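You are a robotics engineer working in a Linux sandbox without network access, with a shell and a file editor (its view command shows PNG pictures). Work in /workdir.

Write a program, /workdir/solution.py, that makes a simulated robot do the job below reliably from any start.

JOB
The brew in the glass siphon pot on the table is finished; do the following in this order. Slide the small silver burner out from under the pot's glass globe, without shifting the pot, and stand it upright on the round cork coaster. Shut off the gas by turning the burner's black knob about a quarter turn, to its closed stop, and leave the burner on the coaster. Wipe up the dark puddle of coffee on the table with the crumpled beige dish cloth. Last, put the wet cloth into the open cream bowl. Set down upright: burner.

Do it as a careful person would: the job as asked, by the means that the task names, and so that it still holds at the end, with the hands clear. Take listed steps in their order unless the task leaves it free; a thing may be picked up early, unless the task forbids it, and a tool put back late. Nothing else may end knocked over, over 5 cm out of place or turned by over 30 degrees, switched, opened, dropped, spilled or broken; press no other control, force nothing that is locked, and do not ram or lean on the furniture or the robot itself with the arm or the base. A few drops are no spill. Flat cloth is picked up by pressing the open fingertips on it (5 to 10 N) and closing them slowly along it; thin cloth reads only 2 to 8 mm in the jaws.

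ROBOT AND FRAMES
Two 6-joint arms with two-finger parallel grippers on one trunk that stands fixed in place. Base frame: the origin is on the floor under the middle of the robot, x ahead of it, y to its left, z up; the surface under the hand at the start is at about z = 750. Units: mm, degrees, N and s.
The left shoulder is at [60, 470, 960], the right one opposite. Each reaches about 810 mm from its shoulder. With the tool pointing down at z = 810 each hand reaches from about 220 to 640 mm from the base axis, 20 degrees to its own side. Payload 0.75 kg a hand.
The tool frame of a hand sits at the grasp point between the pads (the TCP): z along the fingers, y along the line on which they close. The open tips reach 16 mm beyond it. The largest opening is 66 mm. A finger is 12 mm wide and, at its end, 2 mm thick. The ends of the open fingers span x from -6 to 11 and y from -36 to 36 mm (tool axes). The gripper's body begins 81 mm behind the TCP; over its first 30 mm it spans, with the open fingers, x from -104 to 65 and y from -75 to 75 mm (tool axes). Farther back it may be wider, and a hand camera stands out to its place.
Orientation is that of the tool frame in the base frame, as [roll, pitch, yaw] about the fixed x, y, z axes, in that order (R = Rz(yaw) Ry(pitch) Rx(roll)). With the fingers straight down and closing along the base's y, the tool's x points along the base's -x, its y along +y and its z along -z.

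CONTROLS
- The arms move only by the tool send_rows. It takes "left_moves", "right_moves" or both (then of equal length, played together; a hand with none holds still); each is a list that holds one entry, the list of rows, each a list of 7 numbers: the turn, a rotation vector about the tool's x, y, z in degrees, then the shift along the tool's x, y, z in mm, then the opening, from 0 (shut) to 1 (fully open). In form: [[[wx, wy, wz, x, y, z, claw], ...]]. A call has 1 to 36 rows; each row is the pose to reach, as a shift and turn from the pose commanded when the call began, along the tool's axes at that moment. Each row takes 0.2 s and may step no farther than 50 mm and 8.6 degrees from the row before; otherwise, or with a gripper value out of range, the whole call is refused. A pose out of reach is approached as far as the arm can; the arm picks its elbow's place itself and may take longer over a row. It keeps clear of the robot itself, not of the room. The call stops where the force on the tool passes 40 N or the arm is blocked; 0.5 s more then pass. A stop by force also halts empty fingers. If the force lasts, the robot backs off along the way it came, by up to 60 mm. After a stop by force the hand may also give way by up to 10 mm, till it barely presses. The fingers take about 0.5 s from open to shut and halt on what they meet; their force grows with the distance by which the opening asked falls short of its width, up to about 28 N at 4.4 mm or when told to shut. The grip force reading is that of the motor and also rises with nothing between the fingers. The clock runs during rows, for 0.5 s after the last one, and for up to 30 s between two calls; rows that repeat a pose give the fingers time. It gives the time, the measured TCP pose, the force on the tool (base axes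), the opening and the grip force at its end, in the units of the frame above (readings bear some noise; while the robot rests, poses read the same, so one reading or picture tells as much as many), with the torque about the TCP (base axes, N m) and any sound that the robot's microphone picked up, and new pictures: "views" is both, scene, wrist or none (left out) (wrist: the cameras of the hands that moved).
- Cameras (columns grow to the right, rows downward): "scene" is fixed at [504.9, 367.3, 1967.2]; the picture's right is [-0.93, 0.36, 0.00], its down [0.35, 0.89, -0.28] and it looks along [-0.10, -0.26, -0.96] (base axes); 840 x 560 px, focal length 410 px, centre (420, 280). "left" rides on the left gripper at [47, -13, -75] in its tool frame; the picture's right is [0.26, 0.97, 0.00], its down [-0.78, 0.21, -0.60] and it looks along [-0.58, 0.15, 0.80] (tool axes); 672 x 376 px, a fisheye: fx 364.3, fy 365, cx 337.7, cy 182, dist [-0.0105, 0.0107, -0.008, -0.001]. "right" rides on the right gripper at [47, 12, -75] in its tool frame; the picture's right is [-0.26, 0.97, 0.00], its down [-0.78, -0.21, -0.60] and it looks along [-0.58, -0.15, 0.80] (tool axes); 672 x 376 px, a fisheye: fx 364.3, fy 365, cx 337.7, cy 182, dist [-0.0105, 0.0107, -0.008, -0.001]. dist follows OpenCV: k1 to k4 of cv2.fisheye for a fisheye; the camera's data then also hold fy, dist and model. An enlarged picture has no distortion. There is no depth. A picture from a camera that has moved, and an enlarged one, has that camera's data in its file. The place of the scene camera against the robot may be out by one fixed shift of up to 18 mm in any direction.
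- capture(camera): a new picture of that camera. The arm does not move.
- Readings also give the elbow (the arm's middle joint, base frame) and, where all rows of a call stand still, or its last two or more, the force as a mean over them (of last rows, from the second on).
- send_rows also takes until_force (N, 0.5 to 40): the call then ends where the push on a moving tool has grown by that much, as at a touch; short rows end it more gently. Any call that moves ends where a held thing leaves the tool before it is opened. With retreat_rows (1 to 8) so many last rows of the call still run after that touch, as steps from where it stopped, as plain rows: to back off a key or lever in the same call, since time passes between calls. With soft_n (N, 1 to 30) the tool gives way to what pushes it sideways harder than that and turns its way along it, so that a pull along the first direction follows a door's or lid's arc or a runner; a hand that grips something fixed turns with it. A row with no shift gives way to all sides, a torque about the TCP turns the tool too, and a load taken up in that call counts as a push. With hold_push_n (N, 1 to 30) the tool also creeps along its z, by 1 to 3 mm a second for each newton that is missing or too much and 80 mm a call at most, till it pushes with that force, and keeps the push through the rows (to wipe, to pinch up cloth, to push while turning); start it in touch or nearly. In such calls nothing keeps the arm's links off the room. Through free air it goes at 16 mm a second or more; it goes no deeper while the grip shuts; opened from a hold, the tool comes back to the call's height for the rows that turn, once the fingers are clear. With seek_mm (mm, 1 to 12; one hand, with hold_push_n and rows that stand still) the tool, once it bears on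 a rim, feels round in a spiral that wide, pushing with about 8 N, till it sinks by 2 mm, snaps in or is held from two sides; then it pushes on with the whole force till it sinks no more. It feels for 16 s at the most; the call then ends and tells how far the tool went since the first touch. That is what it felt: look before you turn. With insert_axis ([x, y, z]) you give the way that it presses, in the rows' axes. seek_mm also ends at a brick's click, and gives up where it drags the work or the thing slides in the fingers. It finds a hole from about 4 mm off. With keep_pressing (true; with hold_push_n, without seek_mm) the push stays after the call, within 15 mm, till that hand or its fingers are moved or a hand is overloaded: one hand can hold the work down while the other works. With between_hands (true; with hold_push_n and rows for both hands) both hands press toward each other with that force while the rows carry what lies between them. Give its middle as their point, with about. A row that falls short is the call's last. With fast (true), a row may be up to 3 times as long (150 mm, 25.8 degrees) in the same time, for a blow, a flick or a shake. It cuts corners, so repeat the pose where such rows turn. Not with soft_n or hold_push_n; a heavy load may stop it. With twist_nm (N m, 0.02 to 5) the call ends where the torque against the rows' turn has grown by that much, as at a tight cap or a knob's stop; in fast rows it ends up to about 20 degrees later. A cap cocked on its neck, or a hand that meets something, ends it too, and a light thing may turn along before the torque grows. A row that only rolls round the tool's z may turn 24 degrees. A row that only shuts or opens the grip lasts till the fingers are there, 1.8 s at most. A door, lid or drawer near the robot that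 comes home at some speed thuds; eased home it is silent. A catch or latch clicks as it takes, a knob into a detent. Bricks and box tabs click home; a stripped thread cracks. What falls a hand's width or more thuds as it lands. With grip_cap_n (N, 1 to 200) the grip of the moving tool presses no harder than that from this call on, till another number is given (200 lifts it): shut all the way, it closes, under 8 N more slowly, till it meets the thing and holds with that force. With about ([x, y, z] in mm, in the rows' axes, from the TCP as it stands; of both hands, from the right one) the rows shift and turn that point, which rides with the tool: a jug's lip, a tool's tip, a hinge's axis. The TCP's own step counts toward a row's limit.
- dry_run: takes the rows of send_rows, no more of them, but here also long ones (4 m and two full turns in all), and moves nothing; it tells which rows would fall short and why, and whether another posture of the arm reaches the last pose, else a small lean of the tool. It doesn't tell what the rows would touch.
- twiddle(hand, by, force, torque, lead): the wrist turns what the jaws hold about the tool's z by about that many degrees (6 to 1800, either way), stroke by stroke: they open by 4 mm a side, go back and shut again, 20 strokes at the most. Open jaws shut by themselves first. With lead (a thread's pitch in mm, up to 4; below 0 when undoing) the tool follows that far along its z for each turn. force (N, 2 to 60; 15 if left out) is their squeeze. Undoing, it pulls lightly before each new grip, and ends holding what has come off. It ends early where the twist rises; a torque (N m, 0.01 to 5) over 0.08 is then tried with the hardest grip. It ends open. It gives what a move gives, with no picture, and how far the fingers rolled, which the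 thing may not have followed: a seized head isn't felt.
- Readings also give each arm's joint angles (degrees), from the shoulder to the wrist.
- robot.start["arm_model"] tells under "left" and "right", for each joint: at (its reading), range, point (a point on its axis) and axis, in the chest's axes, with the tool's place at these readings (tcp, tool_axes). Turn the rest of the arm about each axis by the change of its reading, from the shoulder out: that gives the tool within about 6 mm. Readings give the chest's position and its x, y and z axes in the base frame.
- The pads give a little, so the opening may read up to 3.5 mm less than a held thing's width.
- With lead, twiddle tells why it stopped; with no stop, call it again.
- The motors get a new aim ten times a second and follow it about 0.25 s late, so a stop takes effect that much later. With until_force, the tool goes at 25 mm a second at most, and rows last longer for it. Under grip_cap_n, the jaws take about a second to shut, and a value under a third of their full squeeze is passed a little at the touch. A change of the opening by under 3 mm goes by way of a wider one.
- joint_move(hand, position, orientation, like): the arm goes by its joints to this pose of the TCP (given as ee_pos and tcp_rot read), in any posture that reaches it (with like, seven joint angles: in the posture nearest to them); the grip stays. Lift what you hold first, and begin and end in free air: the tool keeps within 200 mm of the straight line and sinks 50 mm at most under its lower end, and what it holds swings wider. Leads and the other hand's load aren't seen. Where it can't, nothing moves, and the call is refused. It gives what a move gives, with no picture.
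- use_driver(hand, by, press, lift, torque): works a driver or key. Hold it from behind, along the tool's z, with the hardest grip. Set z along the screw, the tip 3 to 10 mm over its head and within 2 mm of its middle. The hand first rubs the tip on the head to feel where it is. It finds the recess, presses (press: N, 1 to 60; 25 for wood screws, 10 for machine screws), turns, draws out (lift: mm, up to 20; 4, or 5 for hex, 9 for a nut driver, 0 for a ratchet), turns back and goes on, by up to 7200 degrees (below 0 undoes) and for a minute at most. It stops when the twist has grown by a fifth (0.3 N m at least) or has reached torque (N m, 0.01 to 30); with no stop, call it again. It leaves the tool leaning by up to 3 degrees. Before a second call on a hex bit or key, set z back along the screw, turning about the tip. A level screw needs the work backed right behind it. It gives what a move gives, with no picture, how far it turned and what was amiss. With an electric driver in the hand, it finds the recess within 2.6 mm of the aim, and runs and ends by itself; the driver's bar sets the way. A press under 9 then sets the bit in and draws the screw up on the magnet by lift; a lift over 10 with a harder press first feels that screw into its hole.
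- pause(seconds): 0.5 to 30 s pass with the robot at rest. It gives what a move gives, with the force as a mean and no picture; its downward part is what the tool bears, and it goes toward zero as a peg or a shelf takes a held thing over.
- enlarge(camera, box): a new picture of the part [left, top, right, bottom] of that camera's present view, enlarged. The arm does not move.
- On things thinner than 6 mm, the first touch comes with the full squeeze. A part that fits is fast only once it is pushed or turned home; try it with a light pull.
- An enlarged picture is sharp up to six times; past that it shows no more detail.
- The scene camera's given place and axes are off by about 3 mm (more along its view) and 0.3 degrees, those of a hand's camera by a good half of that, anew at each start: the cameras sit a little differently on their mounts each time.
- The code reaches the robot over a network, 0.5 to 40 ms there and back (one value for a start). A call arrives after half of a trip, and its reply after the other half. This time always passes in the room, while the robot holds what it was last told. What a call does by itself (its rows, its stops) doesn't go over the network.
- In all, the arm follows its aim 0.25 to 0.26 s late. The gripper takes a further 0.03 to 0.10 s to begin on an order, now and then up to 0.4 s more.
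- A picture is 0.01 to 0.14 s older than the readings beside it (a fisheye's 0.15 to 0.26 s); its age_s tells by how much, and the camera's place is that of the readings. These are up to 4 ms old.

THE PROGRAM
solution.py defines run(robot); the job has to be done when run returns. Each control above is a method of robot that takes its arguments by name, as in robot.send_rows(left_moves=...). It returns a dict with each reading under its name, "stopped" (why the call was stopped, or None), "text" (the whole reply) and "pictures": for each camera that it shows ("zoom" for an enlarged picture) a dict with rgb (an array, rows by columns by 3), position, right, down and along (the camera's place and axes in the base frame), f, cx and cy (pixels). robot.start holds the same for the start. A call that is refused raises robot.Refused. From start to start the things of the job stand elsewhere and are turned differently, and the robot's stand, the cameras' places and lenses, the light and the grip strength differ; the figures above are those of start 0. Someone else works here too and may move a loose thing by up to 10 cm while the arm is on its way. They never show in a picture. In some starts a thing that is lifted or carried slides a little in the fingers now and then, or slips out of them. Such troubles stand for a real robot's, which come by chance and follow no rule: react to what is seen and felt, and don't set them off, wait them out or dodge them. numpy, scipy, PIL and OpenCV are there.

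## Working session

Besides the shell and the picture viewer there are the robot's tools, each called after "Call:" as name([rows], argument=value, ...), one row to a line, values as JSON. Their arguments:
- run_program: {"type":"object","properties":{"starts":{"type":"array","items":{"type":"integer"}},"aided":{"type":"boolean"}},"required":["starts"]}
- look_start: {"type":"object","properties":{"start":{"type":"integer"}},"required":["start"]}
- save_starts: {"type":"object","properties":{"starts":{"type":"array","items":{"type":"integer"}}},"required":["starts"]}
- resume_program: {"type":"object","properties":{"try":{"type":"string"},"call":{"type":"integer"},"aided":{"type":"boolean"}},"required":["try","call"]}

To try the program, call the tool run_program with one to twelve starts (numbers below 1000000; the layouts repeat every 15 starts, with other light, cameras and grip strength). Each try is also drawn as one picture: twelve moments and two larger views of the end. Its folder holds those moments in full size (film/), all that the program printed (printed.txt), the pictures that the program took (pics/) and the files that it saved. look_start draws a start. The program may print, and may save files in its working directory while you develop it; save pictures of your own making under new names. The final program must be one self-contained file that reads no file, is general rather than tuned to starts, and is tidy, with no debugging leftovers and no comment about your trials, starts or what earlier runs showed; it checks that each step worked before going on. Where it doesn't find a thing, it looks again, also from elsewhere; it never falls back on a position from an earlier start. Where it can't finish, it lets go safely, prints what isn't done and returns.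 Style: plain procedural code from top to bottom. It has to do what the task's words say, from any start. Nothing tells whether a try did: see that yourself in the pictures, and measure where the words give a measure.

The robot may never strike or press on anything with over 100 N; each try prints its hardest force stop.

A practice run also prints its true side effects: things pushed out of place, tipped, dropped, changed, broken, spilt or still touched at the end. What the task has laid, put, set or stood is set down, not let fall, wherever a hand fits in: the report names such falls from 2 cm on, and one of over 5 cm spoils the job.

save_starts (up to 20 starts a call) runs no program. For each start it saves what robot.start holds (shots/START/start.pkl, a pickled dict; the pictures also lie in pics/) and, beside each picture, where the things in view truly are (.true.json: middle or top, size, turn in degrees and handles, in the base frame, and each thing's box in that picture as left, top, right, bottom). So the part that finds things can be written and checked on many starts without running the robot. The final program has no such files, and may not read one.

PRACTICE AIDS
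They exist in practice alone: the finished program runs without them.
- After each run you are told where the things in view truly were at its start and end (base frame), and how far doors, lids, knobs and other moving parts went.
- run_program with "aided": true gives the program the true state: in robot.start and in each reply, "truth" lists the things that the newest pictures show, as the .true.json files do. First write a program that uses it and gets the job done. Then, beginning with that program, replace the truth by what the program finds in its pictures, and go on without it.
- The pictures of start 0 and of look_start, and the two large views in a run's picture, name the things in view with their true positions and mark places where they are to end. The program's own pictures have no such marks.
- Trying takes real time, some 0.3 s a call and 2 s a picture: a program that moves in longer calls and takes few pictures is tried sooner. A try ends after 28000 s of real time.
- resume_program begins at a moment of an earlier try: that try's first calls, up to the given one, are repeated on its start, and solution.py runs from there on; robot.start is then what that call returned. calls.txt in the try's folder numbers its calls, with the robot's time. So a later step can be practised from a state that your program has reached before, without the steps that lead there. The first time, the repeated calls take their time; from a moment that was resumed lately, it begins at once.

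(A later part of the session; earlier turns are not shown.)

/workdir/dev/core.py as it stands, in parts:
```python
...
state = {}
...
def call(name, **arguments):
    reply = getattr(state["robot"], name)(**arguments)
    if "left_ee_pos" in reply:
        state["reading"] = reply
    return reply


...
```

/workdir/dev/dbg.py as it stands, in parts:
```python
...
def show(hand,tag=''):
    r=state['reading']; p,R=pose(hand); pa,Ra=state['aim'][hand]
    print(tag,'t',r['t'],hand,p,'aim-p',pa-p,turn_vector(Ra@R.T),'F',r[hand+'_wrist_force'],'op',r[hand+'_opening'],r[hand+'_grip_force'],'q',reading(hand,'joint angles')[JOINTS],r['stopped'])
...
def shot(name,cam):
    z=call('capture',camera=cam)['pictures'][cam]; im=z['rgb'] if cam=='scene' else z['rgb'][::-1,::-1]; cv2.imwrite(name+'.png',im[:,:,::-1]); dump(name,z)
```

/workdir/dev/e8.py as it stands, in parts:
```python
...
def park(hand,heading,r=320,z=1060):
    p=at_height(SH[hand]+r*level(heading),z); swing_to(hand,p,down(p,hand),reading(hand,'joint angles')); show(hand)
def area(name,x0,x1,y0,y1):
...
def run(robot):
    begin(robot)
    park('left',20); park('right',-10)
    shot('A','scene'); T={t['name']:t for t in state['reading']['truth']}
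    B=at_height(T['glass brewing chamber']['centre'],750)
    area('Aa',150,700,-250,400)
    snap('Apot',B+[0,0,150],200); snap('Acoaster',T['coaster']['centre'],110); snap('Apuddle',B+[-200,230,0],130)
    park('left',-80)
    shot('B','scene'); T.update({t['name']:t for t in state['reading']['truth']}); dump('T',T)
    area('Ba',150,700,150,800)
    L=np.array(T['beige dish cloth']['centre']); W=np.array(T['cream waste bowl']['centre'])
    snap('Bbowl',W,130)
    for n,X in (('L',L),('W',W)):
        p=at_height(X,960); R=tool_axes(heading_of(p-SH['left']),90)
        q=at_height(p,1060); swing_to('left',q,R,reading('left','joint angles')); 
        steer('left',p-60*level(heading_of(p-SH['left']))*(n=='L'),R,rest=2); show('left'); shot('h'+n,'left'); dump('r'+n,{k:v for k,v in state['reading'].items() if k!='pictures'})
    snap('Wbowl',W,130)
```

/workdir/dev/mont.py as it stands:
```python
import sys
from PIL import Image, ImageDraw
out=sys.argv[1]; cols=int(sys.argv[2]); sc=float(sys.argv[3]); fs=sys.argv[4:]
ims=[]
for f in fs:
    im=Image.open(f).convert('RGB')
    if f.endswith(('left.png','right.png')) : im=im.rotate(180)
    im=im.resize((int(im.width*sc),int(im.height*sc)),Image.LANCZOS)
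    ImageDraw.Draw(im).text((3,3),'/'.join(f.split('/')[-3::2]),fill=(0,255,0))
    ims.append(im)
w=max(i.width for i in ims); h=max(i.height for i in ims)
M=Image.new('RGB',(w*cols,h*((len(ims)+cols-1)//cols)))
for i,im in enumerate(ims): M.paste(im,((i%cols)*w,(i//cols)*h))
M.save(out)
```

Call:
run_program(starts=[0,1,2,3,4,5,6,7,8,9,10,11], aided=true)

```text
start 0: the program crashed; ended at 4 s after 3 calls; force stops 0; side effects: none; picture: runs/010_start0/film.png
truly, at the start (base frame, mm): butane burner middle [530.0, 30.0, 792.0], turned -180.0 degrees; coaster middle [347.0, -11.0, 753.0], turned -107.0 degrees; gas knob middle [530.0, 67.0, 789.0], turned to 90.0 degrees (shut 0.0, open 120.0); beige dish cloth middle [496.0, 389.0, 761.0], its own corners [[521.0, 366.0, 753.0], [459.0, 255.0, 754.0], [369.0, 473.0, 754.0], [605.0, 488.0, 755.0]], 68% lying open; cream waste bowl middle [405.0, 573.0, 784.0], turned 5.0 degrees; glass brewing chamber middle [530.0, 30.0, 979.0], turned 180.0 degrees; paper towel middle [421.0, -233.0, 753.0], its own corners [[538.0, -204.0, 752.0], [342.0, -155.0, 760.0], [311.0, -265.0, 751.0], [514.0, -315.0, 751.0]], 93% lying open; bamboo stirring paddle middle [477.0, -246.0, 772.0], turned 142.0 degrees; black chamber stand middle [438.0, -264.0, 786.0], turned -180.0 degrees; igniter button middle [530.0, -3.0, 795.0], slid to -0.0 (shut 0.0, open 4.0); black coffee scoop middle [370.0, -330.0, 756.0], turned 142.0 degrees; glass siphon pot middle [554.0, 30.0, 850.0], turned 180.0 degrees; smoked plastic grounds cup middle [259.0, -321.0, 778.0], turned 172.0 degrees
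truly, at the end (base frame, mm): butane burner middle [530.0, 30.0, 792.0], turned -180.0 degrees; coaster middle [347.0, -11.0, 753.0], turned -107.0 degrees; gas knob middle [530.0, 67.0, 789.0], turned to 90.0 degrees (shut 0.0, open 120.0); beige dish cloth middle [496.0, 389.0, 761.0], its own corners [[521.0, 366.0, 753.0], [459.0, 255.0, 754.0], [369.0, 473.0, 754.0], [605.0, 488.0, 755.0]], 68% lying open; cream waste bowl middle [405.0, 573.0, 784.0], turned 5.0 degrees; black coffee scoop middle [370.0, -330.0, 756.0], turned 142.0 degrees; smoked plastic grounds cup middle [259.0, -321.0, 778.0], turned 172.0 degrees; mug middle [550.0, 750.0, 797.0], turned -160.0 degrees; black chamber stand middle [438.0, -264.0, 786.0], turned -180.0 degrees; bamboo stirring paddle middle [477.0, -246.0, 772.0], turned 142.0 degrees; paper towel middle [421.0, -233.0, 753.0], its own corners [[538.0, -204.0, 752.0], [342.0, -155.0, 760.0], [311.0, -265.0, 751.0], [514.0, -315.0, 751.0]], 93% lying open; teaspoon middle [490.0, 880.0, 757.0], turned -10.0 degrees
truly, parts that move: gas knob turns from 0 (shut) to 120 (open) degrees: 90 at the start, 90 to 90 on the way, 90 at the end; igniter button slides from 0 (shut) to 4 (open) mm: -0 at the start, -0 to -0 on the way, -0 at the end
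 t 2.1 left [ 364.4  579.4 1050.8] aim-p [-3.7  0.   9.2] [ 0.6 -1.8  0. ] F [16.1, 5.1, 6.2] op 65.9 0.1 q [-19.7  -5.5  98.2  -0.1  89.3   0.3] None
 t 4.1 right [ 379.8 -524.7 1050.9] aim-p [-4.7 -0.9  9.1] [-0.1 -1.2 -0.2] F [16.2, -1.0, 3.6] op 65.9 0.0 q [-9.6 -5.8 98.4 -0.1 88.6  0.1] None
Traceback (most recent call last):
  File "solution.py", line 522, in run
    B=at_height(T['glass brewing chamber']['centre'],750)
                ~^^^^^^^^^^^^^^^^^^^^^^^^^
KeyError: 'glass brewing chamber'

start 1: the program crashed; ended at 4 s after 3 calls; force stops 0; side effects: none; picture: runs/010_start1/film.png
truly, at the start (base frame, mm): butane burner middle [580.0, -20.0, 792.0], turned -180.0 degrees; coaster middle [419.0, -97.0, 753.0], turned -51.0 degrees; gas knob middle [580.0, 17.0, 789.0], turned to 90.0 degrees (shut 0.0, open 120.0); beige dish cloth middle [546.0, 339.0, 761.0], its own corners [[571.0, 316.0, 753.0], [509.0, 205.0, 754.0], [419.0, 423.0, 754.0], [655.0, 438.0, 755.0]], 68% lying open; cream waste bowl middle [287.0, 493.0, 784.0], turned -166.0 degrees; glass brewing chamber middle [580.0, -20.0, 979.0], turned 180.0 degrees; paper towel middle [471.0, -283.0, 753.0], its own corners [[588.0, -254.0, 752.0], [392.0, -205.0, 760.0], [361.0, -315.0, 751.0], [564.0, -365.0, 751.0]], 93% lying open; igniter button middle [580.0, -53.0, 795.0], slid to -0.0 (shut 0.0, open 4.0); glass siphon pot middle [604.0, -20.0, 850.0], turned 180.0 degrees; smoked plastic grounds cup middle [309.0, -371.0, 778.0], turned 172.0 degrees; black chamber stand middle [488.0, -314.0, 786.0], turned -180.0 degrees; bamboo stirring paddle middle [527.0, -296.0, 772.0], turned 142.0 degrees; black coffee scoop middle [420.0, -380.0, 756.0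], turned 142.0 degrees
truly, at the end (base frame, mm): butane burner middle [580.0, -20.0, 792.0], turned -180.0 degrees; coaster middle [419.0, -97.0, 753.0], turned -51.0 degrees; gas knob middle [580.0, 17.0, 789.0], turned to 90.0 degrees (shut 0.0, open 120.0); beige dish cloth middle [546.0, 339.0, 761.0], its own corners [[571.0, 316.0, 753.0], [509.0, 205.0, 754.0], [419.0, 423.0, 754.0], [655.0, 438.0, 755.0]], 68% lying open; cream waste bowl middle [287.0, 493.0, 784.0], turned -166.0 degrees; smoked plastic grounds cup middle [309.0, -371.0, 778.0], turned 172.0 degrees; black coffee scoop middle [420.0, -380.0, 756.0], turned 142.0 degrees; black chamber stand middle [488.0, -314.0, 786.0], turned -180.0 degrees; mug middle [600.0, 700.0, 797.0], turned -160.0 degrees; bamboo stirring paddle middle [527.0, -296.0, 772.0], turned 142.0 degrees; paper towel middle [471.0, -283.0, 753.0], its own corners [[588.0, -254.0, 752.0], [392.0, -205.0, 760.0], [361.0, -315.0, 751.0], [564.0, -365.0, 751.0]], 93% lying open; teaspoon middle [540.0, 830.0, 757.0], turned -10.0 degrees
truly, parts that move: gas knob turns from 0 (shut) to 120 (open) degrees: 90 at the start, 90 to 90 on the way, 90 at the end; igniter button slides from 0 (shut) to 4 (open) mm: -0 at the start, -0 to -0 on the way, -0 at the end
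 t 2.1 left [ 364.9  578.9 1050.8] aim-p [-4.2  0.5  9.2] [ 0.4 -1.2  0.2] F [14.0, 4.7, 3.7] op 65.9 0.1 q [-19.6  -5.9  98.5   0.   88.6   0.1] None
 t 4.0 right [ 377.9 -524.1 1050.7] aim-p [-2.8 -1.5  9.3] [-0.3 -1.9 -0.1] F [15.7, -2.1, 5.8] op 65.9 0.0 q [-9.7 -5.7 98.4  0.  89.2  0.2] None
Traceback (most recent call last):
  File "solution.py", line 522, in run
    B=at_height(T['glass brewing chamber']['centre'],750)
                ~^^^^^^^^^^^^^^^^^^^^^^^^^
KeyError: 'glass brewing chamber'

start 2: the program crashed; ended at 4 s after 3 calls; force stops 0; side effects: none; picture: runs/010_start2/film.png
truly, at the start (base frame, mm): butane burner middle [530.0, 30.0, 792.0], turned 180.0 degrees; coaster middle [389.0, 6.0, 753.0], turned -73.0 degrees; gas knob middle [530.0, 67.0, 789.0], turned to 90.0 degrees (shut 0.0, open 120.0); beige dish cloth middle [496.0, 388.0, 761.0], its own corners [[522.0, 366.0, 753.0], [460.0, 255.0, 754.0], [369.0, 473.0, 754.0], [605.0, 487.0, 755.0]], 68% lying open; cream waste bowl middle [302.0, 542.0, 784.0], turned 4.0 degrees; glass brewing chamber middle [530.0, 30.0, 979.0], turned 180.0 degrees; glass siphon pot middle [554.0, 30.0, 850.0], turned 180.0 degrees; igniter button middle [530.0, -3.0, 795.0], slid to -0.0 (shut 0.0, open 4.0); paper towel middle [421.0, -234.0, 753.0], its own corners [[538.0, -204.0, 752.0], [342.0, -155.0, 760.0], [310.0, -265.0, 751.0], [514.0, -315.0, 751.0]], 93% lying open; bamboo stirring paddle middle [477.0, -246.0, 772.0], turned 142.0 degrees; black chamber stand middle [438.0, -264.0, 786.0], turned 180.0 degrees; smoked plastic grounds cup middle [259.0, -321.0, 778.0], turned 172.0 degrees; black coffee scoop middle [370.0, -330.0, 756.0], turned 142.0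 degrees
truly, at the end (base frame, mm): butane burner middle [530.0, 30.0, 792.0], turned 180.0 degrees; coaster middle [389.0, 6.0, 753.0], turned -73.0 degrees; gas knob middle [530.0, 67.0, 789.0], turned to 90.0 degrees (shut 0.0, open 120.0); beige dish cloth middle [496.0, 388.0, 761.0], its own corners [[522.0, 366.0, 753.0], [460.0, 255.0, 754.0], [369.0, 473.0, 754.0], [605.0, 487.0, 755.0]], 68% lying open; cream waste bowl middle [302.0, 542.0, 784.0], turned 4.0 degrees; black coffee scoop middle [370.0, -330.0, 756.0], turned 142.0 degrees; smoked plastic grounds cup middle [259.0, -321.0, 778.0], turned 172.0 degrees; mug middle [550.0, 750.0, 797.0], turned -160.0 degrees; black chamber stand middle [438.0, -264.0, 786.0], turned 180.0 degrees; bamboo stirring paddle middle [477.0, -246.0, 772.0], turned 142.0 degrees; paper towel middle [421.0, -234.0, 753.0], its own corners [[538.0, -204.0, 752.0], [342.0, -155.0, 760.0], [310.0, -265.0, 751.0], [514.0, -315.0, 751.0]], 93% lying open; teaspoon middle [490.0, 880.0, 757.0], turned -10.0 degrees
truly, parts that move: gas knob turns from 0 (shut) to 120 (open) degrees: 90 at the start, 90 to 90 on the way, 90 at the end; igniter button slides from 0 (shut) to 4 (open) mm: -0 at the start, -0 to -0 on the way, -0 at the end
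 t 2.2 left [ 363.4  578.6 1051.7] aim-p [-2.7  0.8  8.3] [ 0.5 -1.5  0.1] F [12.3, 2.9, 3.2] op 66.0 0.1 q [-19.7  -5.9  98.4  -0.1  89.2   0.2] None
 t 4.3 right [ 377.6 -525.3 1051.3] aim-p [-2.5 -0.3  8.7] [-0.3 -1.9 -0.2] F [14.9, -1.3, 5.1] op 66.0 0.0 q [-9.8 -5.7 98.3  0.  89.4 -0.1] None
Traceback (most recent call last):
  File "solution.py", line 522, in run
    B=at_height(T['glass brewing chamber']['centre'],750)
                ~^^^^^^^^^^^^^^^^^^^^^^^^^
KeyError: 'glass brewing chamber'

start 3: the program crashed; ended at 4 s after 3 calls; force stops 0; side effects: none; picture: runs/010_start3/film.png
truly, at the start (base frame, mm): butane burner middle [530.0, 30.0, 792.0], turned 180.0 degrees; coaster middle [262.0, -79.0, 753.0], turned 7.0 degrees; beige dish cloth middle [496.0, 388.0, 761.0], its own corners [[522.0, 366.0, 753.0], [460.0, 255.0, 754.0], [369.0, 473.0, 754.0], [605.0, 487.0, 755.0]], 68% lying open; cream waste bowl middle [330.0, 669.0, 784.0], turned 87.0 degrees; glass brewing chamber middle [530.0, 30.0, 979.0], turned 180.0 degrees; igniter button middle [530.0, -3.0, 795.0], slid to -0.0 (shut 0.0, open 4.0); paper towel middle [421.0, -234.0, 753.0], its own corners [[538.0, -204.0, 752.0], [342.0, -155.0, 760.0], [310.0, -265.0, 751.0], [514.0, -315.0, 751.0]], 93% lying open; bamboo stirring paddle middle [477.0, -246.0, 772.0], turned 142.0 degrees; glass siphon pot middle [554.0, 30.0, 850.0], turned 180.0 degrees; black chamber stand middle [438.0, -264.0, 786.0], turned 180.0 degrees; black coffee scoop middle [370.0, -330.0, 756.0], turned 142.0 degrees; smoked plastic grounds cup middle [259.0, -321.0, 778.0], turned 172.0 degrees
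truly, at the end (base frame, mm): butane burner middle [530.0, 30.0, 792.0], turned 180.0 degrees; coaster middle [262.0, -79.0, 753.0], turned 7.0 degrees; beige dish cloth middle [496.0, 388.0, 761.0], its own corners [[522.0, 366.0, 753.0], [460.0, 255.0, 754.0], [369.0, 473.0, 754.0], [605.0, 487.0, 755.0]], 68% lying open; cream waste bowl middle [330.0, 669.0, 784.0], turned 87.0 degrees; black coffee scoop middle [370.0, -330.0, 756.0], turned 142.0 degrees; smoked plastic grounds cup middle [259.0, -321.0, 778.0], turned 172.0 degrees; mug middle [550.0, 750.0, 797.0], turned -160.0 degrees; black chamber stand middle [438.0, -264.0, 786.0], turned 180.0 degrees; bamboo stirring paddle middle [477.0, -246.0, 772.0], turned 142.0 degrees; paper towel middle [421.0, -234.0, 753.0], its own corners [[538.0, -204.0, 752.0], [342.0, -155.0, 760.0], [310.0, -265.0, 751.0], [514.0, -315.0, 751.0]], 93% lying open; teaspoon middle [490.0, 880.0, 757.0], turned -10.0 degrees
truly, parts that move: igniter button slides from 0 (shut) to 4 (open) mm: -0 at the start, -0 to -0 on the way, -0 at the end
 t 1.9 left [ 363.4  579.5 1051.1] aim-p [-2.7 -0.1  8.9] [ 0.5 -1.6  0.1] F [15.8, 4.5, 7.2] op 65.9 0.0 q [-19.8  -5.8  98.4  -0.1  89.2   0. ] None
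 t 3.8 right [ 379.  -524.9 1051.2] aim-p [-3.9 -0.7  8.8] [-0.4 -1.5 -0.1] F [15.3, -1.6, 4.3] op 65.9 0.1 q [-9.9 -5.7 98.3  0.1 88.9  0. ] None
Traceback (most recent call last):
  File "solution.py", line 522, in run
    B=at_height(T['glass brewing chamber']['centre'],750)
                ~^^^^^^^^^^^^^^^^^^^^^^^^^
KeyError: 'glass brewing chamber'

start 4: the program crashed; ended at 4 s after 3 calls; force stops 0; side effects: none; picture: runs/010_start4/film.png
truly, at the start (base frame, mm): butane burner middle [530.0, 80.0, 792.0], turned -180.0 degrees; coaster middle [312.0, 4.0, 753.0], turned -138.0 degrees; beige dish cloth middle [496.0, 439.0, 761.0], its own corners [[521.0, 416.0, 753.0], [459.0, 305.0, 754.0], [369.0, 523.0, 754.0], [605.0, 538.0, 755.0]], 68% lying open; cream waste bowl middle [358.0, 684.0, 784.0], turned 120.0 degrees; glass brewing chamber middle [530.0, 80.0, 979.0], turned 180.0 degrees; paper towel middle [421.0, -183.0, 753.0], its own corners [[538.0, -154.0, 752.0], [342.0, -105.0, 760.0], [311.0, -215.0, 751.0], [514.0, -265.0, 751.0]], 93% lying open; smoked plastic grounds cup middle [259.0, -271.0, 778.0], turned 172.0 degrees; black chamber stand middle [438.0, -214.0, 786.0], turned -180.0 degrees; igniter button middle [530.0, 47.0, 795.0], slid to -0.0 (shut 0.0, open 4.0); bamboo stirring paddle middle [477.0, -196.0, 772.0], turned 142.0 degrees; glass siphon pot middle [554.0, 80.0, 850.0], turned 180.0 degrees; black coffee scoop middle [370.0, -280.0, 756.0], turned 142.0 degrees
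truly, at the end (base frame, mm): butane burner middle [530.0, 80.0, 792.0], turned -180.0 degrees; coaster middle [312.0, 4.0, 753.0], turned -138.0 degrees; beige dish cloth middle [496.0, 439.0, 761.0], its own corners [[521.0, 416.0, 753.0], [459.0, 305.0, 754.0], [369.0, 523.0, 754.0], [605.0, 538.0, 755.0]], 68% lying open; cream waste bowl middle [358.0, 684.0, 784.0], turned 120.0 degrees; black coffee scoop middle [370.0, -280.0, 756.0], turned 142.0 degrees; smoked plastic grounds cup middle [259.0, -271.0, 778.0], turned 172.0 degrees; mug middle [550.0, 800.0, 797.0], turned -160.0 degrees; black chamber stand middle [438.0, -214.0, 786.0], turned -180.0 degrees; bamboo stirring paddle middle [477.0, -196.0, 772.0], turned 142.0 degrees
truly, parts that move: igniter button slides from 0 (shut) to 4 (open) mm: -0 at the start, -0 to -0 on the way, -0 at the end
 t 1.8 left [ 361.2  577.9 1058.3] aim-p [-0.5  1.5  1.7] [ 0.4 -0.7 -0.1] F [5.8, 1.4, 7.6] op 66.0 0.0 q [-19.7  -6.9  98.2   0.1  89.5   0.3] None
 t 3.9 right [ 378.1 -525.9 1050.5] aim-p [-3.   0.3  9.5] [-0.3 -1.8 -0.1] F [15.5, -1.6, 6.7] op 66.0 0.0 q [-9.9 -5.6 98.3  0.  89.2  0. ] None
Traceback (most recent call last):
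  File "solution.py", line 522, in run
    B=at_height(T['glass brewing chamber']['centre'],750)
                ~^^^^^^^^^^^^^^^^^^^^^^^^^
KeyError: 'glass brewing chamber'

start 5: the program crashed; ended at 4 s after 3 calls; force stops 0; side effects: none; picture: runs/010_start5/film.png
truly, at the start (base frame, mm): butane burner middle [580.0, 80.0, 792.0], turned 180.0 degrees; coaster middle [289.0, 31.0, 753.0], turned 161.0 degrees; gas knob middle [580.0, 117.0, 789.0], turned to 90.0 degrees (shut 0.0, open 120.0); beige dish cloth middle [546.0, 438.0, 761.0], its own corners [[572.0, 416.0, 753.0], [510.0, 305.0, 754.0], [419.0, 523.0, 754.0], [655.0, 537.0, 755.0]], 68% lying open; cream waste bowl middle [340.0, 602.0, 784.0], turned 67.0 degrees; glass brewing chamber middle [580.0, 80.0, 979.0], turned 180.0 degrees; paper towel middle [471.0, -184.0, 753.0], its own corners [[588.0, -154.0, 752.0], [392.0, -105.0, 760.0], [361.0, -215.0, 751.0], [564.0, -265.0, 751.0]], 93% lying open; black chamber stand middle [488.0, -214.0, 786.0], turned 180.0 degrees; smoked plastic grounds cup middle [309.0, -271.0, 778.0], turned 172.0 degrees; bamboo stirring paddle middle [527.0, -196.0, 772.0], turned 142.0 degrees; black coffee scoop middle [420.0, -280.0, 756.0], turned 142.0 degrees; igniter button middle [580.0, 47.0, 795.0], slid to -0.0 (shut 0.0, open 4.0); glass siphon pot middle [604.0, 80.0, 850.0], turned 180.0 degrees
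truly, at the end (base frame, mm): butane burner middle [580.0, 80.0, 792.0], turned 180.0 degrees; coaster middle [289.0, 31.0, 753.0], turned 161.0 degrees; gas knob middle [580.0, 117.0, 789.0], turned to 90.0 degrees (shut 0.0, open 120.0); beige dish cloth middle [546.0, 438.0, 761.0], its own corners [[572.0, 416.0, 753.0], [510.0, 305.0, 754.0], [419.0, 523.0, 754.0], [655.0, 537.0, 755.0]], 68% lying open; cream waste bowl middle [340.0, 602.0, 784.0], turned 67.0 degrees; smoked plastic grounds cup middle [309.0, -271.0, 778.0], turned 172.0 degrees; black coffee scoop middle [420.0, -280.0, 756.0], turned 142.0 degrees; mug middle [600.0, 800.0, 797.0], turned -160.0 degrees; black chamber stand middle [488.0, -214.0, 786.0], turned 180.0 degrees
truly, parts that move: gas knob turns from 0 (shut) to 120 (open) degrees: 90 at the start, 90 to 90 on the way, 90 at the end; igniter button slides from 0 (shut) to 4 (open) mm: -0 at the start, -0 to -0 on the way, -0 at the end
 t 2.1 left [ 363.2  579.4 1051.1] aim-p [-2.5  0.   8.9] [ 0.5 -1.7  0. ] F [11.9, 4.2, 4.5] op 66.0 0.1 q [-19.8  -5.8  98.4  -0.1  89.3   0.1] None
 t 4.1 right [ 378.4 -524.8 1050.7] aim-p [-3.3 -0.8  9.3] [-0.3 -1.8 -0.2] F [15.4, -2.5, 5.8] op 66.0 0.0 q [-9.8 -5.7 98.4  0.  89.2  0. ] None
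Traceback (most recent call last):
  File "solution.py", line 522, in run
    B=at_height(T['glass brewing chamber']['centre'],750)
                ~^^^^^^^^^^^^^^^^^^^^^^^^^
KeyError: 'glass brewing chamber'

start 6: the program crashed; ended at 4 s after 3 calls; force stops 0; side effects: none; picture: runs/010_start6/film.png
truly, at the start (base frame, mm): butane burner middle [580.0, -20.0, 792.0], turned 180.0 degrees; coaster middle [262.0, -116.0, 753.0], turned -44.0 degrees; gas knob middle [580.0, 17.0, 789.0], turned to 90.0 degrees (shut 0.0, open 120.0); beige dish cloth middle [546.0, 338.0, 761.0], its own corners [[571.0, 316.0, 753.0], [510.0, 205.0, 754.0], [419.0, 423.0, 754.0], [655.0, 437.0, 755.0]], 68% lying open; cream waste bowl middle [264.0, 542.0, 784.0], turned 2.0 degrees; glass brewing chamber middle [580.0, -20.0, 979.0], turned 180.0 degrees; igniter button middle [580.0, -53.0, 795.0], slid to -0.0 (shut 0.0, open 4.0); glass siphon pot middle [604.0, -20.0, 850.0], turned 180.0 degrees; paper towel middle [471.0, -284.0, 753.0], its own corners [[588.0, -254.0, 752.0], [392.0, -205.0, 760.0], [360.0, -315.0, 751.0], [564.0, -365.0, 751.0]], 93% lying open; black chamber stand middle [488.0, -314.0, 786.0], turned 180.0 degrees; smoked plastic grounds cup middle [309.0, -371.0, 778.0], turned 172.0 degrees; bamboo stirring paddle middle [527.0, -296.0, 772.0], turned 142.0 degrees; black coffee scoop middle [420.0, -380.0, 756.0], turned 142.0 degrees
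truly, at the end (base frame, mm): butane burner middle [580.0, -20.0, 792.0], turned 180.0 degrees; coaster middle [262.0, -116.0, 753.0], turned -44.0 degrees; gas knob middle [580.0, 17.0, 789.0], turned to 90.0 degrees (shut 0.0, open 120.0); beige dish cloth middle [546.0, 338.0, 761.0], its own corners [[571.0, 316.0, 753.0], [510.0, 205.0, 754.0], [419.0, 423.0, 754.0], [655.0, 437.0, 755.0]], 68% lying open; cream waste bowl middle [264.0, 542.0, 784.0], turned 2.0 degrees; smoked plastic grounds cup middle [309.0, -371.0, 778.0], turned 172.0 degrees; black coffee scoop middle [420.0, -380.0, 756.0], turned 142.0 degrees; black chamber stand middle [488.0, -314.0, 786.0], turned 180.0 degrees; mug middle [600.0, 700.0, 797.0], turned -160.0 degrees; bamboo stirring paddle middle [527.0, -296.0, 772.0], turned 142.0 degrees; paper towel middle [471.0, -284.0, 753.0], its own corners [[588.0, -254.0, 752.0], [392.0, -205.0, 760.0], [360.0, -315.0, 751.0], [564.0, -365.0, 751.0]], 93% lying open; teaspoon middle [540.0, 830.0, 757.0], turned -10.0 degrees
truly, parts that move: gas knob turns from 0 (shut) to 120 (open) degrees: 90 at the start, 90 to 90 on the way, 90 at the end; igniter button slides from 0 (shut) to 4 (open) mm: -0 at the start, -0 to -0 on the way, -0 at the end
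 t 2.0 left [ 364.3  579.1 1050.5] aim-p [-3.6  0.3  9.5] [ 0.4 -1.4  0.2] F [13.9, 4.3, 3.8] op 66.0 0.1 q [-19.6  -5.7  98.5  -0.1  88.8   0.1] None
 t 3.9 right [ 377.7 -525.1 1050.9] aim-p [-2.6 -0.5  9.1] [-0.2 -2.  -0. ] F [13.3, -2.3, 4.3] op 66.0 0.1 q [-9.8 -5.6 98.3 -0.1 89.4  0.2] None
Traceback (most recent call last):
  File "solution.py", line 522, in run
    B=at_height(T['glass brewing chamber']['centre'],750)
                ~^^^^^^^^^^^^^^^^^^^^^^^^^
KeyError: 'glass brewing chamber'

start 7: the program crashed; ended at 4 s after 3 calls; force stops 0; side effects: none; picture: runs/010_start7/film.png
truly, at the start (base frame, mm): butane burner middle [580.0, 30.0, 792.0], turned 180.0 degrees; coaster middle [438.0, -20.0, 753.0], turned 125.0 degrees; gas knob middle [580.0, 67.0, 789.0], turned to 90.0 degrees (shut 0.0, open 120.0); beige dish cloth middle [546.0, 388.0, 761.0], its own corners [[572.0, 366.0, 753.0], [510.0, 255.0, 754.0], [419.0, 473.0, 754.0], [655.0, 487.0, 755.0]], 68% lying open; cream waste bowl middle [259.0, 548.0, 784.0], turned 75.0 degrees; glass brewing chamber middle [580.0, 30.0, 979.0], turned 180.0 degrees; smoked plastic grounds cup middle [309.0, -321.0, 778.0], turned 172.0 degrees; paper towel middle [471.0, -234.0, 753.0], its own corners [[588.0, -204.0, 752.0], [392.0, -155.0, 760.0], [360.0, -265.0, 751.0], [564.0, -315.0, 751.0]], 93% lying open; black coffee scoop middle [420.0, -330.0, 756.0], turned 142.0 degrees; black chamber stand middle [488.0, -264.0, 786.0], turned 180.0 degrees; bamboo stirring paddle middle [527.0, -246.0, 772.0], turned 142.0 degrees; igniter button middle [580.0, -3.0, 795.0], slid to -0.0 (shut 0.0, open 4.0); glass siphon pot middle [604.0, 30.0, 850.0], turned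 180.0 degrees
truly, at the end (base frame, mm): butane burner middle [580.0, 30.0, 792.0], turned 180.0 degrees; coaster middle [438.0, -20.0, 753.0], turned 125.0 degrees; gas knob middle [580.0, 67.0, 789.0], turned to 90.0 degrees (shut 0.0, open 120.0); beige dish cloth middle [546.0, 388.0, 761.0], its own corners [[572.0, 366.0, 753.0], [510.0, 255.0, 754.0], [419.0, 473.0, 754.0], [655.0, 487.0, 755.0]], 68% lying open; cream waste bowl middle [259.0, 548.0, 784.0], turned 75.0 degrees; smoked plastic grounds cup middle [309.0, -321.0, 778.0], turned 172.0 degrees; black coffee scoop middle [420.0, -330.0, 756.0], turned 142.0 degrees; black chamber stand middle [488.0, -264.0, 786.0], turned 180.0 degrees; mug middle [600.0, 750.0, 797.0], turned -160.0 degrees; bamboo stirring paddle middle [527.0, -246.0, 772.0], turned 142.0 degrees; paper towel middle [471.0, -234.0, 753.0], its own corners [[588.0, -204.0, 752.0], [392.0, -155.0, 760.0], [360.0, -265.0, 751.0], [564.0, -315.0, 751.0]], 93% lying open
truly, parts that move: gas knob turns from 0 (shut) to 120 (open) degrees: 90 at the start, 90 to 90 on the way, 90 at the end; igniter button slides from 0 (shut) to 4 (open) mm: -0 at the start, -0 to -0 on the way, -0 at the end
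 t 2.1 left [ 363.9  579.1 1051.6] aim-p [-3.2  0.3  8.4] [ 0.5 -1.5 -0.1] F [15.1, 4.5, 5.7] op 65.9 0.1 q [-19.7  -5.8  98.3  -0.1  89.1   0.3] None
 t 4.2 right [ 377.8 -524.5 1050.7] aim-p [-2.7 -1.1  9.3] [-0.3 -2.   0.1] F [15.2, -1.9, 5.7] op 65.9 0.0 q [-9.7 -5.6 98.3 -0.1 89.3  0.3] None
Traceback (most recent call last):
  File "solution.py", line 522, in run
    B=at_height(T['glass brewing chamber']['centre'],750)
                ~^^^^^^^^^^^^^^^^^^^^^^^^^
KeyError: 'glass brewing chamber'

start 8: the program crashed; ended at 4 s after 3 calls; force stops 0; side effects: none; picture: runs/010_start8/film.png
truly, at the start (base frame, mm): butane burner middle [530.0, -20.0, 792.0], turned -180.0 degrees; coaster middle [235.0, -126.0, 753.0], turned -138.0 degrees; gas knob middle [530.0, 17.0, 789.0], turned to 90.0 degrees (shut 0.0, open 120.0); beige dish cloth middle [496.0, 339.0, 761.0], its own corners [[521.0, 316.0, 753.0], [459.0, 205.0, 754.0], [369.0, 423.0, 754.0], [605.0, 438.0, 755.0]], 68% lying open; cream waste bowl middle [398.0, 510.0, 784.0], turned -48.0 degrees; glass brewing chamber middle [530.0, -20.0, 979.0], turned 180.0 degrees; igniter button middle [530.0, -53.0, 795.0], slid to -0.0 (shut 0.0, open 4.0); glass siphon pot middle [554.0, -20.0, 850.0], turned 180.0 degrees; paper towel middle [421.0, -283.0, 753.0], its own corners [[538.0, -254.0, 752.0], [342.0, -205.0, 760.0], [311.0, -315.0, 751.0], [514.0, -365.0, 751.0]], 93% lying open; bamboo stirring paddle middle [477.0, -296.0, 772.0], turned 142.0 degrees; black chamber stand middle [438.0, -314.0, 786.0], turned -180.0 degrees; black coffee scoop middle [370.0, -380.0, 756.0], turned 142.0 degrees; smoked plastic grounds cup middle [259.0, -371.0, 778.0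], turned 172.0 degrees
truly, at the end (base frame, mm): butane burner middle [530.0, -20.0, 792.0], turned -180.0 degrees; coaster middle [235.0, -126.0, 753.0], turned -138.0 degrees; gas knob middle [530.0, 17.0, 789.0], turned to 90.0 degrees (shut 0.0, open 120.0); beige dish cloth middle [496.0, 339.0, 761.0], its own corners [[521.0, 316.0, 753.0], [459.0, 205.0, 754.0], [369.0, 423.0, 754.0], [605.0, 438.0, 755.0]], 68% lying open; cream waste bowl middle [398.0, 510.0, 784.0], turned -48.0 degrees; black coffee scoop middle [370.0, -380.0, 756.0], turned 142.0 degrees; smoked plastic grounds cup middle [259.0, -371.0, 778.0], turned 172.0 degrees; mug middle [550.0, 700.0, 797.0], turned -160.0 degrees; black chamber stand middle [438.0, -314.0, 786.0], turned -180.0 degrees; bamboo stirring paddle middle [477.0, -296.0, 772.0], turned 142.0 degrees; paper towel middle [421.0, -283.0, 753.0], its own corners [[538.0, -254.0, 752.0], [342.0, -205.0, 760.0], [311.0, -315.0, 751.0], [514.0, -365.0, 751.0]], 93% lying open; teaspoon middle [490.0, 830.0, 757.0], turned -10.0 degrees; mug middle [700.0, 680.0, 797.0], turned 150.0 degrees
truly, parts that move: gas knob turns from 0 (shut) to 120 (open) degrees: 90 at the start, 90 to 90 on the way, 90 at the end; igniter button slides from 0 (shut) to 4 (open) mm: -0 at the start, -0 to -0 on the way, -0 at the end
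 t 2.0 left [ 365.   579.  1050.5] aim-p [-4.3  0.4  9.5] [ 0.4 -1.4  0.2] F [14.3, 4.6, 3.1] op 65.9 0.1 q [-19.6  -5.7  98.4  -0.1  88.8   0.2] None
 t 3.9 right [ 380.1 -524.9 1050. ] aim-p [-5.  -0.7 10. ] [-0.3 -1.5 -0.3] F [16.6, -2.1, 3.7] op 65.9 0.0 q [-9.8 -5.6 98.4  0.  88.7 -0.1] None
Traceback (most recent call last):
  File "solution.py", line 522, in run
    B=at_height(T['glass brewing chamber']['centre'],750)
                ~^^^^^^^^^^^^^^^^^^^^^^^^^
KeyError: 'glass brewing chamber'

start 9: the program crashed; ended at 4 s after 3 calls; force stops 0; side effects: none; picture: runs/010_start9/film.png
truly, at the start (base frame, mm): butane burner middle [530.0, 30.0, 792.0], turned 180.0 degrees; coaster middle [276.0, -69.0, 753.0], turned -69.0 degrees; gas knob middle [530.0, 67.0, 789.0], turned to 90.0 degrees (shut 0.0, open 120.0); beige dish cloth middle [496.0, 388.0, 761.0], its own corners [[522.0, 366.0, 753.0], [460.0, 255.0, 754.0], [369.0, 473.0, 754.0], [605.0, 487.0, 755.0]], 68% lying open; cream waste bowl middle [293.0, 630.0, 784.0], turned -152.0 degrees; glass brewing chamber middle [530.0, 30.0, 979.0], turned 180.0 degrees; glass siphon pot middle [554.0, 30.0, 850.0], turned 180.0 degrees; igniter button middle [530.0, -3.0, 795.0], slid to -0.0 (shut 0.0, open 4.0); paper towel middle [421.0, -234.0, 753.0], its own corners [[538.0, -204.0, 752.0], [342.0, -155.0, 760.0], [310.0, -265.0, 751.0], [514.0, -315.0, 751.0]], 93% lying open; bamboo stirring paddle middle [477.0, -246.0, 772.0], turned 142.0 degrees; black chamber stand middle [438.0, -264.0, 786.0], turned 180.0 degrees; black coffee scoop middle [370.0, -330.0, 756.0], turned 142.0 degrees; smoked plastic grounds cup middle [259.0, -321.0, 778.0], turned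 172.0 degrees
truly, at the end (base frame, mm): butane burner middle [530.0, 30.0, 792.0], turned 180.0 degrees; coaster middle [276.0, -69.0, 753.0], turned -69.0 degrees; gas knob middle [530.0, 67.0, 789.0], turned to 90.0 degrees (shut 0.0, open 120.0); beige dish cloth middle [496.0, 388.0, 761.0], its own corners [[522.0, 366.0, 753.0], [460.0, 255.0, 754.0], [369.0, 473.0, 754.0], [605.0, 487.0, 755.0]], 68% lying open; cream waste bowl middle [293.0, 630.0, 784.0], turned -152.0 degrees; black coffee scoop middle [370.0, -330.0, 756.0], turned 142.0 degrees; smoked plastic grounds cup middle [259.0, -321.0, 778.0], turned 172.0 degrees; mug middle [550.0, 750.0, 797.0], turned -160.0 degrees; black chamber stand middle [438.0, -264.0, 786.0], turned 180.0 degrees; bamboo stirring paddle middle [477.0, -246.0, 772.0], turned 142.0 degrees; paper towel middle [421.0, -234.0, 753.0], its own corners [[538.0, -204.0, 752.0], [342.0, -155.0, 760.0], [310.0, -265.0, 751.0], [514.0, -315.0, 751.0]], 93% lying open; teaspoon middle [490.0, 880.0, 757.0], turned -10.0 degrees
truly, parts that move: gas knob turns from 0 (shut) to 120 (open) degrees: 90 at the start, 90 to 90 on the way, 90 at the end; igniter button slides from 0 (shut) to 4 (open) mm: -0 at the start, -0 to -0 on the way, -0 at the end
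 t 2.1 left [ 363.6  578.9 1050.9] aim-p [-2.9  0.5  9.1] [ 0.6 -1.7  0.1] F [13.7, 4.1, 5.8] op 66.0 0.1 q [-19.7  -5.8  98.4   0.   89.2   0.1] None
 t 4.1 right [ 378.3 -524.8 1050.3] aim-p [-3.2 -0.8  9.7] [-0.1 -1.7 -0.1] F [14.7, -1.7, 6.6] op 66.0 0.2 q [-9.7 -5.7 98.5 -0.2 89.   0.2] None
Traceback (most recent call last):
  File "solution.py", line 522, in run
    B=at_height(T['glass brewing chamber']['centre'],750)
                ~^^^^^^^^^^^^^^^^^^^^^^^^^
KeyError: 'glass brewing chamber'

start 10: the program crashed; ended at 4 s after 3 calls; force stops 0; side effects: none; picture: runs/010_start10/film.png
truly, at the start (base frame, mm): butane burner middle [580.0, 30.0, 792.0], turned 180.0 degrees; coaster middle [421.0, -68.0, 753.0], turned 53.0 degrees; gas knob middle [580.0, 67.0, 789.0], turned to 90.0 degrees (shut 0.0, open 120.0); beige dish cloth middle [546.0, 388.0, 761.0], its own corners [[572.0, 366.0, 753.0], [510.0, 255.0, 754.0], [419.0, 473.0, 754.0], [655.0, 487.0, 755.0]], 68% lying open; cream waste bowl middle [286.0, 642.0, 784.0], turned 120.0 degrees; glass brewing chamber middle [580.0, 30.0, 979.0], turned 180.0 degrees; smoked plastic grounds cup middle [309.0, -321.0, 778.0], turned 172.0 degrees; paper towel middle [471.0, -234.0, 753.0], its own corners [[588.0, -204.0, 752.0], [392.0, -155.0, 760.0], [360.0, -265.0, 751.0], [564.0, -315.0, 751.0]], 93% lying open; black coffee scoop middle [420.0, -330.0, 756.0], turned 142.0 degrees; black chamber stand middle [488.0, -264.0, 786.0], turned 180.0 degrees; igniter button middle [580.0, -3.0, 795.0], slid to -0.0 (shut 0.0, open 4.0); bamboo stirring paddle middle [527.0, -246.0, 772.0], turned 142.0 degrees; glass siphon pot middle [604.0, 30.0, 850.0], turned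 180.0 degrees
truly, at the end (base frame, mm): butane burner middle [580.0, 30.0, 792.0], turned 180.0 degrees; coaster middle [421.0, -68.0, 753.0], turned 53.0 degrees; gas knob middle [580.0, 67.0, 789.0], turned to 90.0 degrees (shut 0.0, open 120.0); beige dish cloth middle [546.0, 388.0, 761.0], its own corners [[572.0, 366.0, 753.0], [510.0, 255.0, 754.0], [419.0, 473.0, 754.0], [655.0, 487.0, 755.0]], 68% lying open; cream waste bowl middle [286.0, 642.0, 784.0], turned 120.0 degrees; smoked plastic grounds cup middle [309.0, -321.0, 778.0], turned 172.0 degrees; black coffee scoop middle [420.0, -330.0, 756.0], turned 142.0 degrees; black chamber stand middle [488.0, -264.0, 786.0], turned 180.0 degrees; mug middle [600.0, 750.0, 797.0], turned -160.0 degrees; bamboo stirring paddle middle [527.0, -246.0, 772.0], turned 142.0 degrees; paper towel middle [471.0, -234.0, 753.0], its own corners [[588.0, -204.0, 752.0], [392.0, -155.0, 760.0], [360.0, -265.0, 751.0], [564.0, -315.0, 751.0]], 93% lying open
truly, parts that move: gas knob turns from 0 (shut) to 120 (open) degrees: 90 at the start, 90 to 90 on the way, 90 at the end; igniter button slides from 0 (shut) to 4 (open) mm: -0 at the start, -0 to -0 on the way, -0 at the end
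 t 2.1 left [ 363.3  578.5 1051.6] aim-p [-2.6  0.9  8.4] [ 0.5 -1.5 -0.1] F [12.7, 4.0, 6.6] op 66.1 0.1 q [-19.7  -5.9  98.5   0.   89.1   0.4] None
 t 4.2 right [ 378.1 -524.7 1050.6] aim-p [-3.  -0.9  9.4] [-0.1 -1.9 -0. ] F [17.1, -1.4, 6.0] op 66.1 0.1 q [-9.7 -5.6 98.3 -0.1 89.3  0.2] None
Traceback (most recent call last):
  File "solution.py", line 522, in run
    B=at_height(T['glass brewing chamber']['centre'],750)
                ~^^^^^^^^^^^^^^^^^^^^^^^^^
KeyError: 'glass brewing chamber'

start 11: the program crashed; ended at 4 s after 3 calls; force stops 0; side effects: none; picture: runs/010_start11/film.png
truly, at the start (base frame, mm): butane burner middle [530.0, 30.0, 792.0], turned -180.0 degrees; coaster middle [221.0, -117.0, 753.0], turned -28.0 degrees; gas knob middle [530.0, 67.0, 789.0], turned to 90.0 degrees (shut 0.0, open 120.0); beige dish cloth middle [496.0, 389.0, 761.0], its own corners [[521.0, 366.0, 753.0], [459.0, 255.0, 754.0], [369.0, 473.0, 754.0], [605.0, 488.0, 755.0]], 68% lying open; cream waste bowl middle [272.0, 542.0, 784.0], turned 65.0 degrees; glass brewing chamber middle [530.0, 30.0, 979.0], turned 180.0 degrees; paper towel middle [421.0, -233.0, 753.0], its own corners [[538.0, -204.0, 752.0], [342.0, -155.0, 760.0], [311.0, -265.0, 751.0], [514.0, -315.0, 751.0]], 93% lying open; bamboo stirring paddle middle [477.0, -246.0, 772.0], turned 142.0 degrees; black chamber stand middle [438.0, -264.0, 786.0], turned -180.0 degrees; igniter button middle [530.0, -3.0, 795.0], slid to -0.0 (shut 0.0, open 4.0); glass siphon pot middle [554.0, 30.0, 850.0], turned 180.0 degrees; black coffee scoop middle [370.0, -330.0, 756.0], turned 142.0 degrees; smoked plastic grounds cup middle [259.0, -321.0, 778.0],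 turned 172.0 degrees
truly, at the end (base frame, mm): butane burner middle [530.0, 30.0, 792.0], turned -180.0 degrees; coaster middle [221.0, -117.0, 753.0], turned -28.0 degrees; gas knob middle [530.0, 67.0, 789.0], turned to 90.0 degrees (shut 0.0, open 120.0); beige dish cloth middle [496.0, 389.0, 761.0], its own corners [[521.0, 366.0, 753.0], [459.0, 255.0, 754.0], [369.0, 473.0, 754.0], [605.0, 488.0, 755.0]], 68% lying open; cream waste bowl middle [272.0, 542.0, 784.0], turned 65.0 degrees; black coffee scoop middle [370.0, -330.0, 756.0], turned 142.0 degrees; smoked plastic grounds cup middle [259.0, -321.0, 778.0], turned 172.0 degrees; mug middle [550.0, 750.0, 797.0], turned -160.0 degrees; black chamber stand middle [438.0, -264.0, 786.0], turned -180.0 degrees; bamboo stirring paddle middle [477.0, -246.0, 772.0], turned 142.0 degrees; paper towel middle [421.0, -233.0, 753.0], its own corners [[538.0, -204.0, 752.0], [342.0, -155.0, 760.0], [311.0, -265.0, 751.0], [514.0, -315.0, 751.0]], 93% lying open; teaspoon middle [490.0, 880.0, 757.0], turned -10.0 degrees
truly, parts that move: gas knob turns from 0 (shut) to 120 (open) degrees: 90 at the start, 90 to 90 on the way, 90 at the end; igniter button slides from 0 (shut) to 4 (open) mm: -0 at the start, -0 to -0 on the way, -0 at the end
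 t 2.1 left [ 363.5  578.9 1050.4] aim-p [-2.8  0.5  9.6] [ 0.6 -2.   0.2] F [14.9, 5.8, 6.6] op 65.9 0.0 q [-19.7  -5.6  98.3  -0.1  89.4   0.1] None
 t 4.1 right [ 379.4 -524.7 1049.5] aim-p [-4.3 -0.9 10.5] [-0.2 -1.7 -0. ] F [15.1, -1.9, 2.5] op 65.9 0.0 q [-9.7 -5.5 98.4  0.  88.8  0.3] None
Traceback (most recent call last):
  File "solution.py", line 522, in run
    B=at_height(T['glass brewing chamber']['centre'],750)
                ~^^^^^^^^^^^^^^^^^^^^^^^^^
KeyError: 'glass brewing chamber'
```

```bash
cd /workdir; python3 - <<'E'
s=open('dev/e8.py').read()
s=s.replace("shot('A','scene'); T={t['name']:t for t in state['reading']['truth']}","shot('A','scene'); T={t['name']:t for t in call('capture',camera='scene')['truth']+robot.start['truth']}")
s=s.replace("T.update({t['name']:t for t in state['reading']['truth']})","T.update({t['name']:t for t in call('capture',camera='scene')['truth']})")
s=s.replace("; show(hand)","").replace("; show('left')","")
open('dev/e8.py','w').write(s)
E
cat dev/core.py dev/vis.py dev/dbg.py dev/e8.py > solution.py
python3 dev/mont.py pics/a.png 5 0.48 $(for s in 1 3 5 7 9 11 13 15 17 19 20 21 23 24 25 27 29 30 33 34; do ls shots/$s/pics/*scene.png; done)
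```

```text
(no output)
```

Call:
run_program(starts=[24], aided=true)

```text
start 24: the program ran to its end; ended at 14 s after 20 calls; force stops 0; side effects: none; picture: runs/011_start24/film.png
truly, at the start (base frame, mm): butane burner middle [530.0, 30.0, 792.0], turned 180.0 degrees; coaster middle [276.0, -69.0, 753.0], turned -69.0 degrees; gas knob middle [530.0, 67.0, 789.0], turned to 90.0 degrees (shut 0.0, open 120.0); beige dish cloth middle [496.0, 388.0, 761.0], its own corners [[522.0, 366.0, 753.0], [460.0, 255.0, 754.0], [369.0, 473.0, 754.0], [605.0, 487.0, 755.0]], 68% lying open; cream waste bowl middle [293.0, 630.0, 784.0], turned -152.0 degrees; glass brewing chamber middle [530.0, 30.0, 979.0], turned 180.0 degrees; glass siphon pot middle [554.0, 30.0, 850.0], turned 180.0 degrees; igniter button middle [530.0, -3.0, 795.0], slid to -0.0 (shut 0.0, open 4.0); paper towel middle [421.0, -234.0, 753.0], its own corners [[538.0, -204.0, 752.0], [342.0, -155.0, 760.0], [310.0, -265.0, 751.0], [514.0, -315.0, 751.0]], 93% lying open; bamboo stirring paddle middle [477.0, -246.0, 772.0], turned 142.0 degrees; black chamber stand middle [438.0, -264.0, 786.0], turned 180.0 degrees; smoked plastic grounds cup middle [259.0, -321.0, 778.0], turned 172.0 degrees; black coffee scoop middle [370.0, -330.0, 756.0], turned 142.0 degrees
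truly, at the end (base frame, mm): butane burner middle [530.0, 30.0, 792.0], turned 180.0 degrees; coaster middle [276.0, -69.0, 753.0], turned -69.0 degrees; gas knob middle [530.0, 67.0, 789.0], turned to 90.0 degrees (shut 0.0, open 120.0); beige dish cloth middle [496.0, 388.0, 761.0], its own corners [[522.0, 366.0, 753.0], [460.0, 255.0, 754.0], [369.0, 473.0, 754.0], [605.0, 487.0, 755.0]], 68% lying open; cream waste bowl middle [293.0, 630.0, 784.0], turned -152.0 degrees; mug middle [550.0, 750.0, 797.0], turned -160.0 degrees; black coffee scoop middle [370.0, -330.0, 756.0], turned 142.0 degrees; smoked plastic grounds cup middle [259.0, -321.0, 778.0], turned 172.0 degrees; black chamber stand middle [438.0, -264.0, 786.0], turned 180.0 degrees; teaspoon middle [490.0, 880.0, 757.0], turned -10.0 degrees; bamboo stirring paddle middle [477.0, -246.0, 772.0], turned 142.0 degrees; paper towel middle [421.0, -234.0, 753.0], its own corners [[538.0, -204.0, 752.0], [342.0, -155.0, 760.0], [310.0, -265.0, 751.0], [514.0, -315.0, 751.0]], 93% lying open
truly, parts that move: gas knob turns from 0 (shut) to 120 (open) degrees: 90 at the start, 90 to 90 on the way, 90 at the end; igniter button slides from 0 (shut) to 4 (open) mm: -0 at the start, -0 to -0 on the way, -0 at the end
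```

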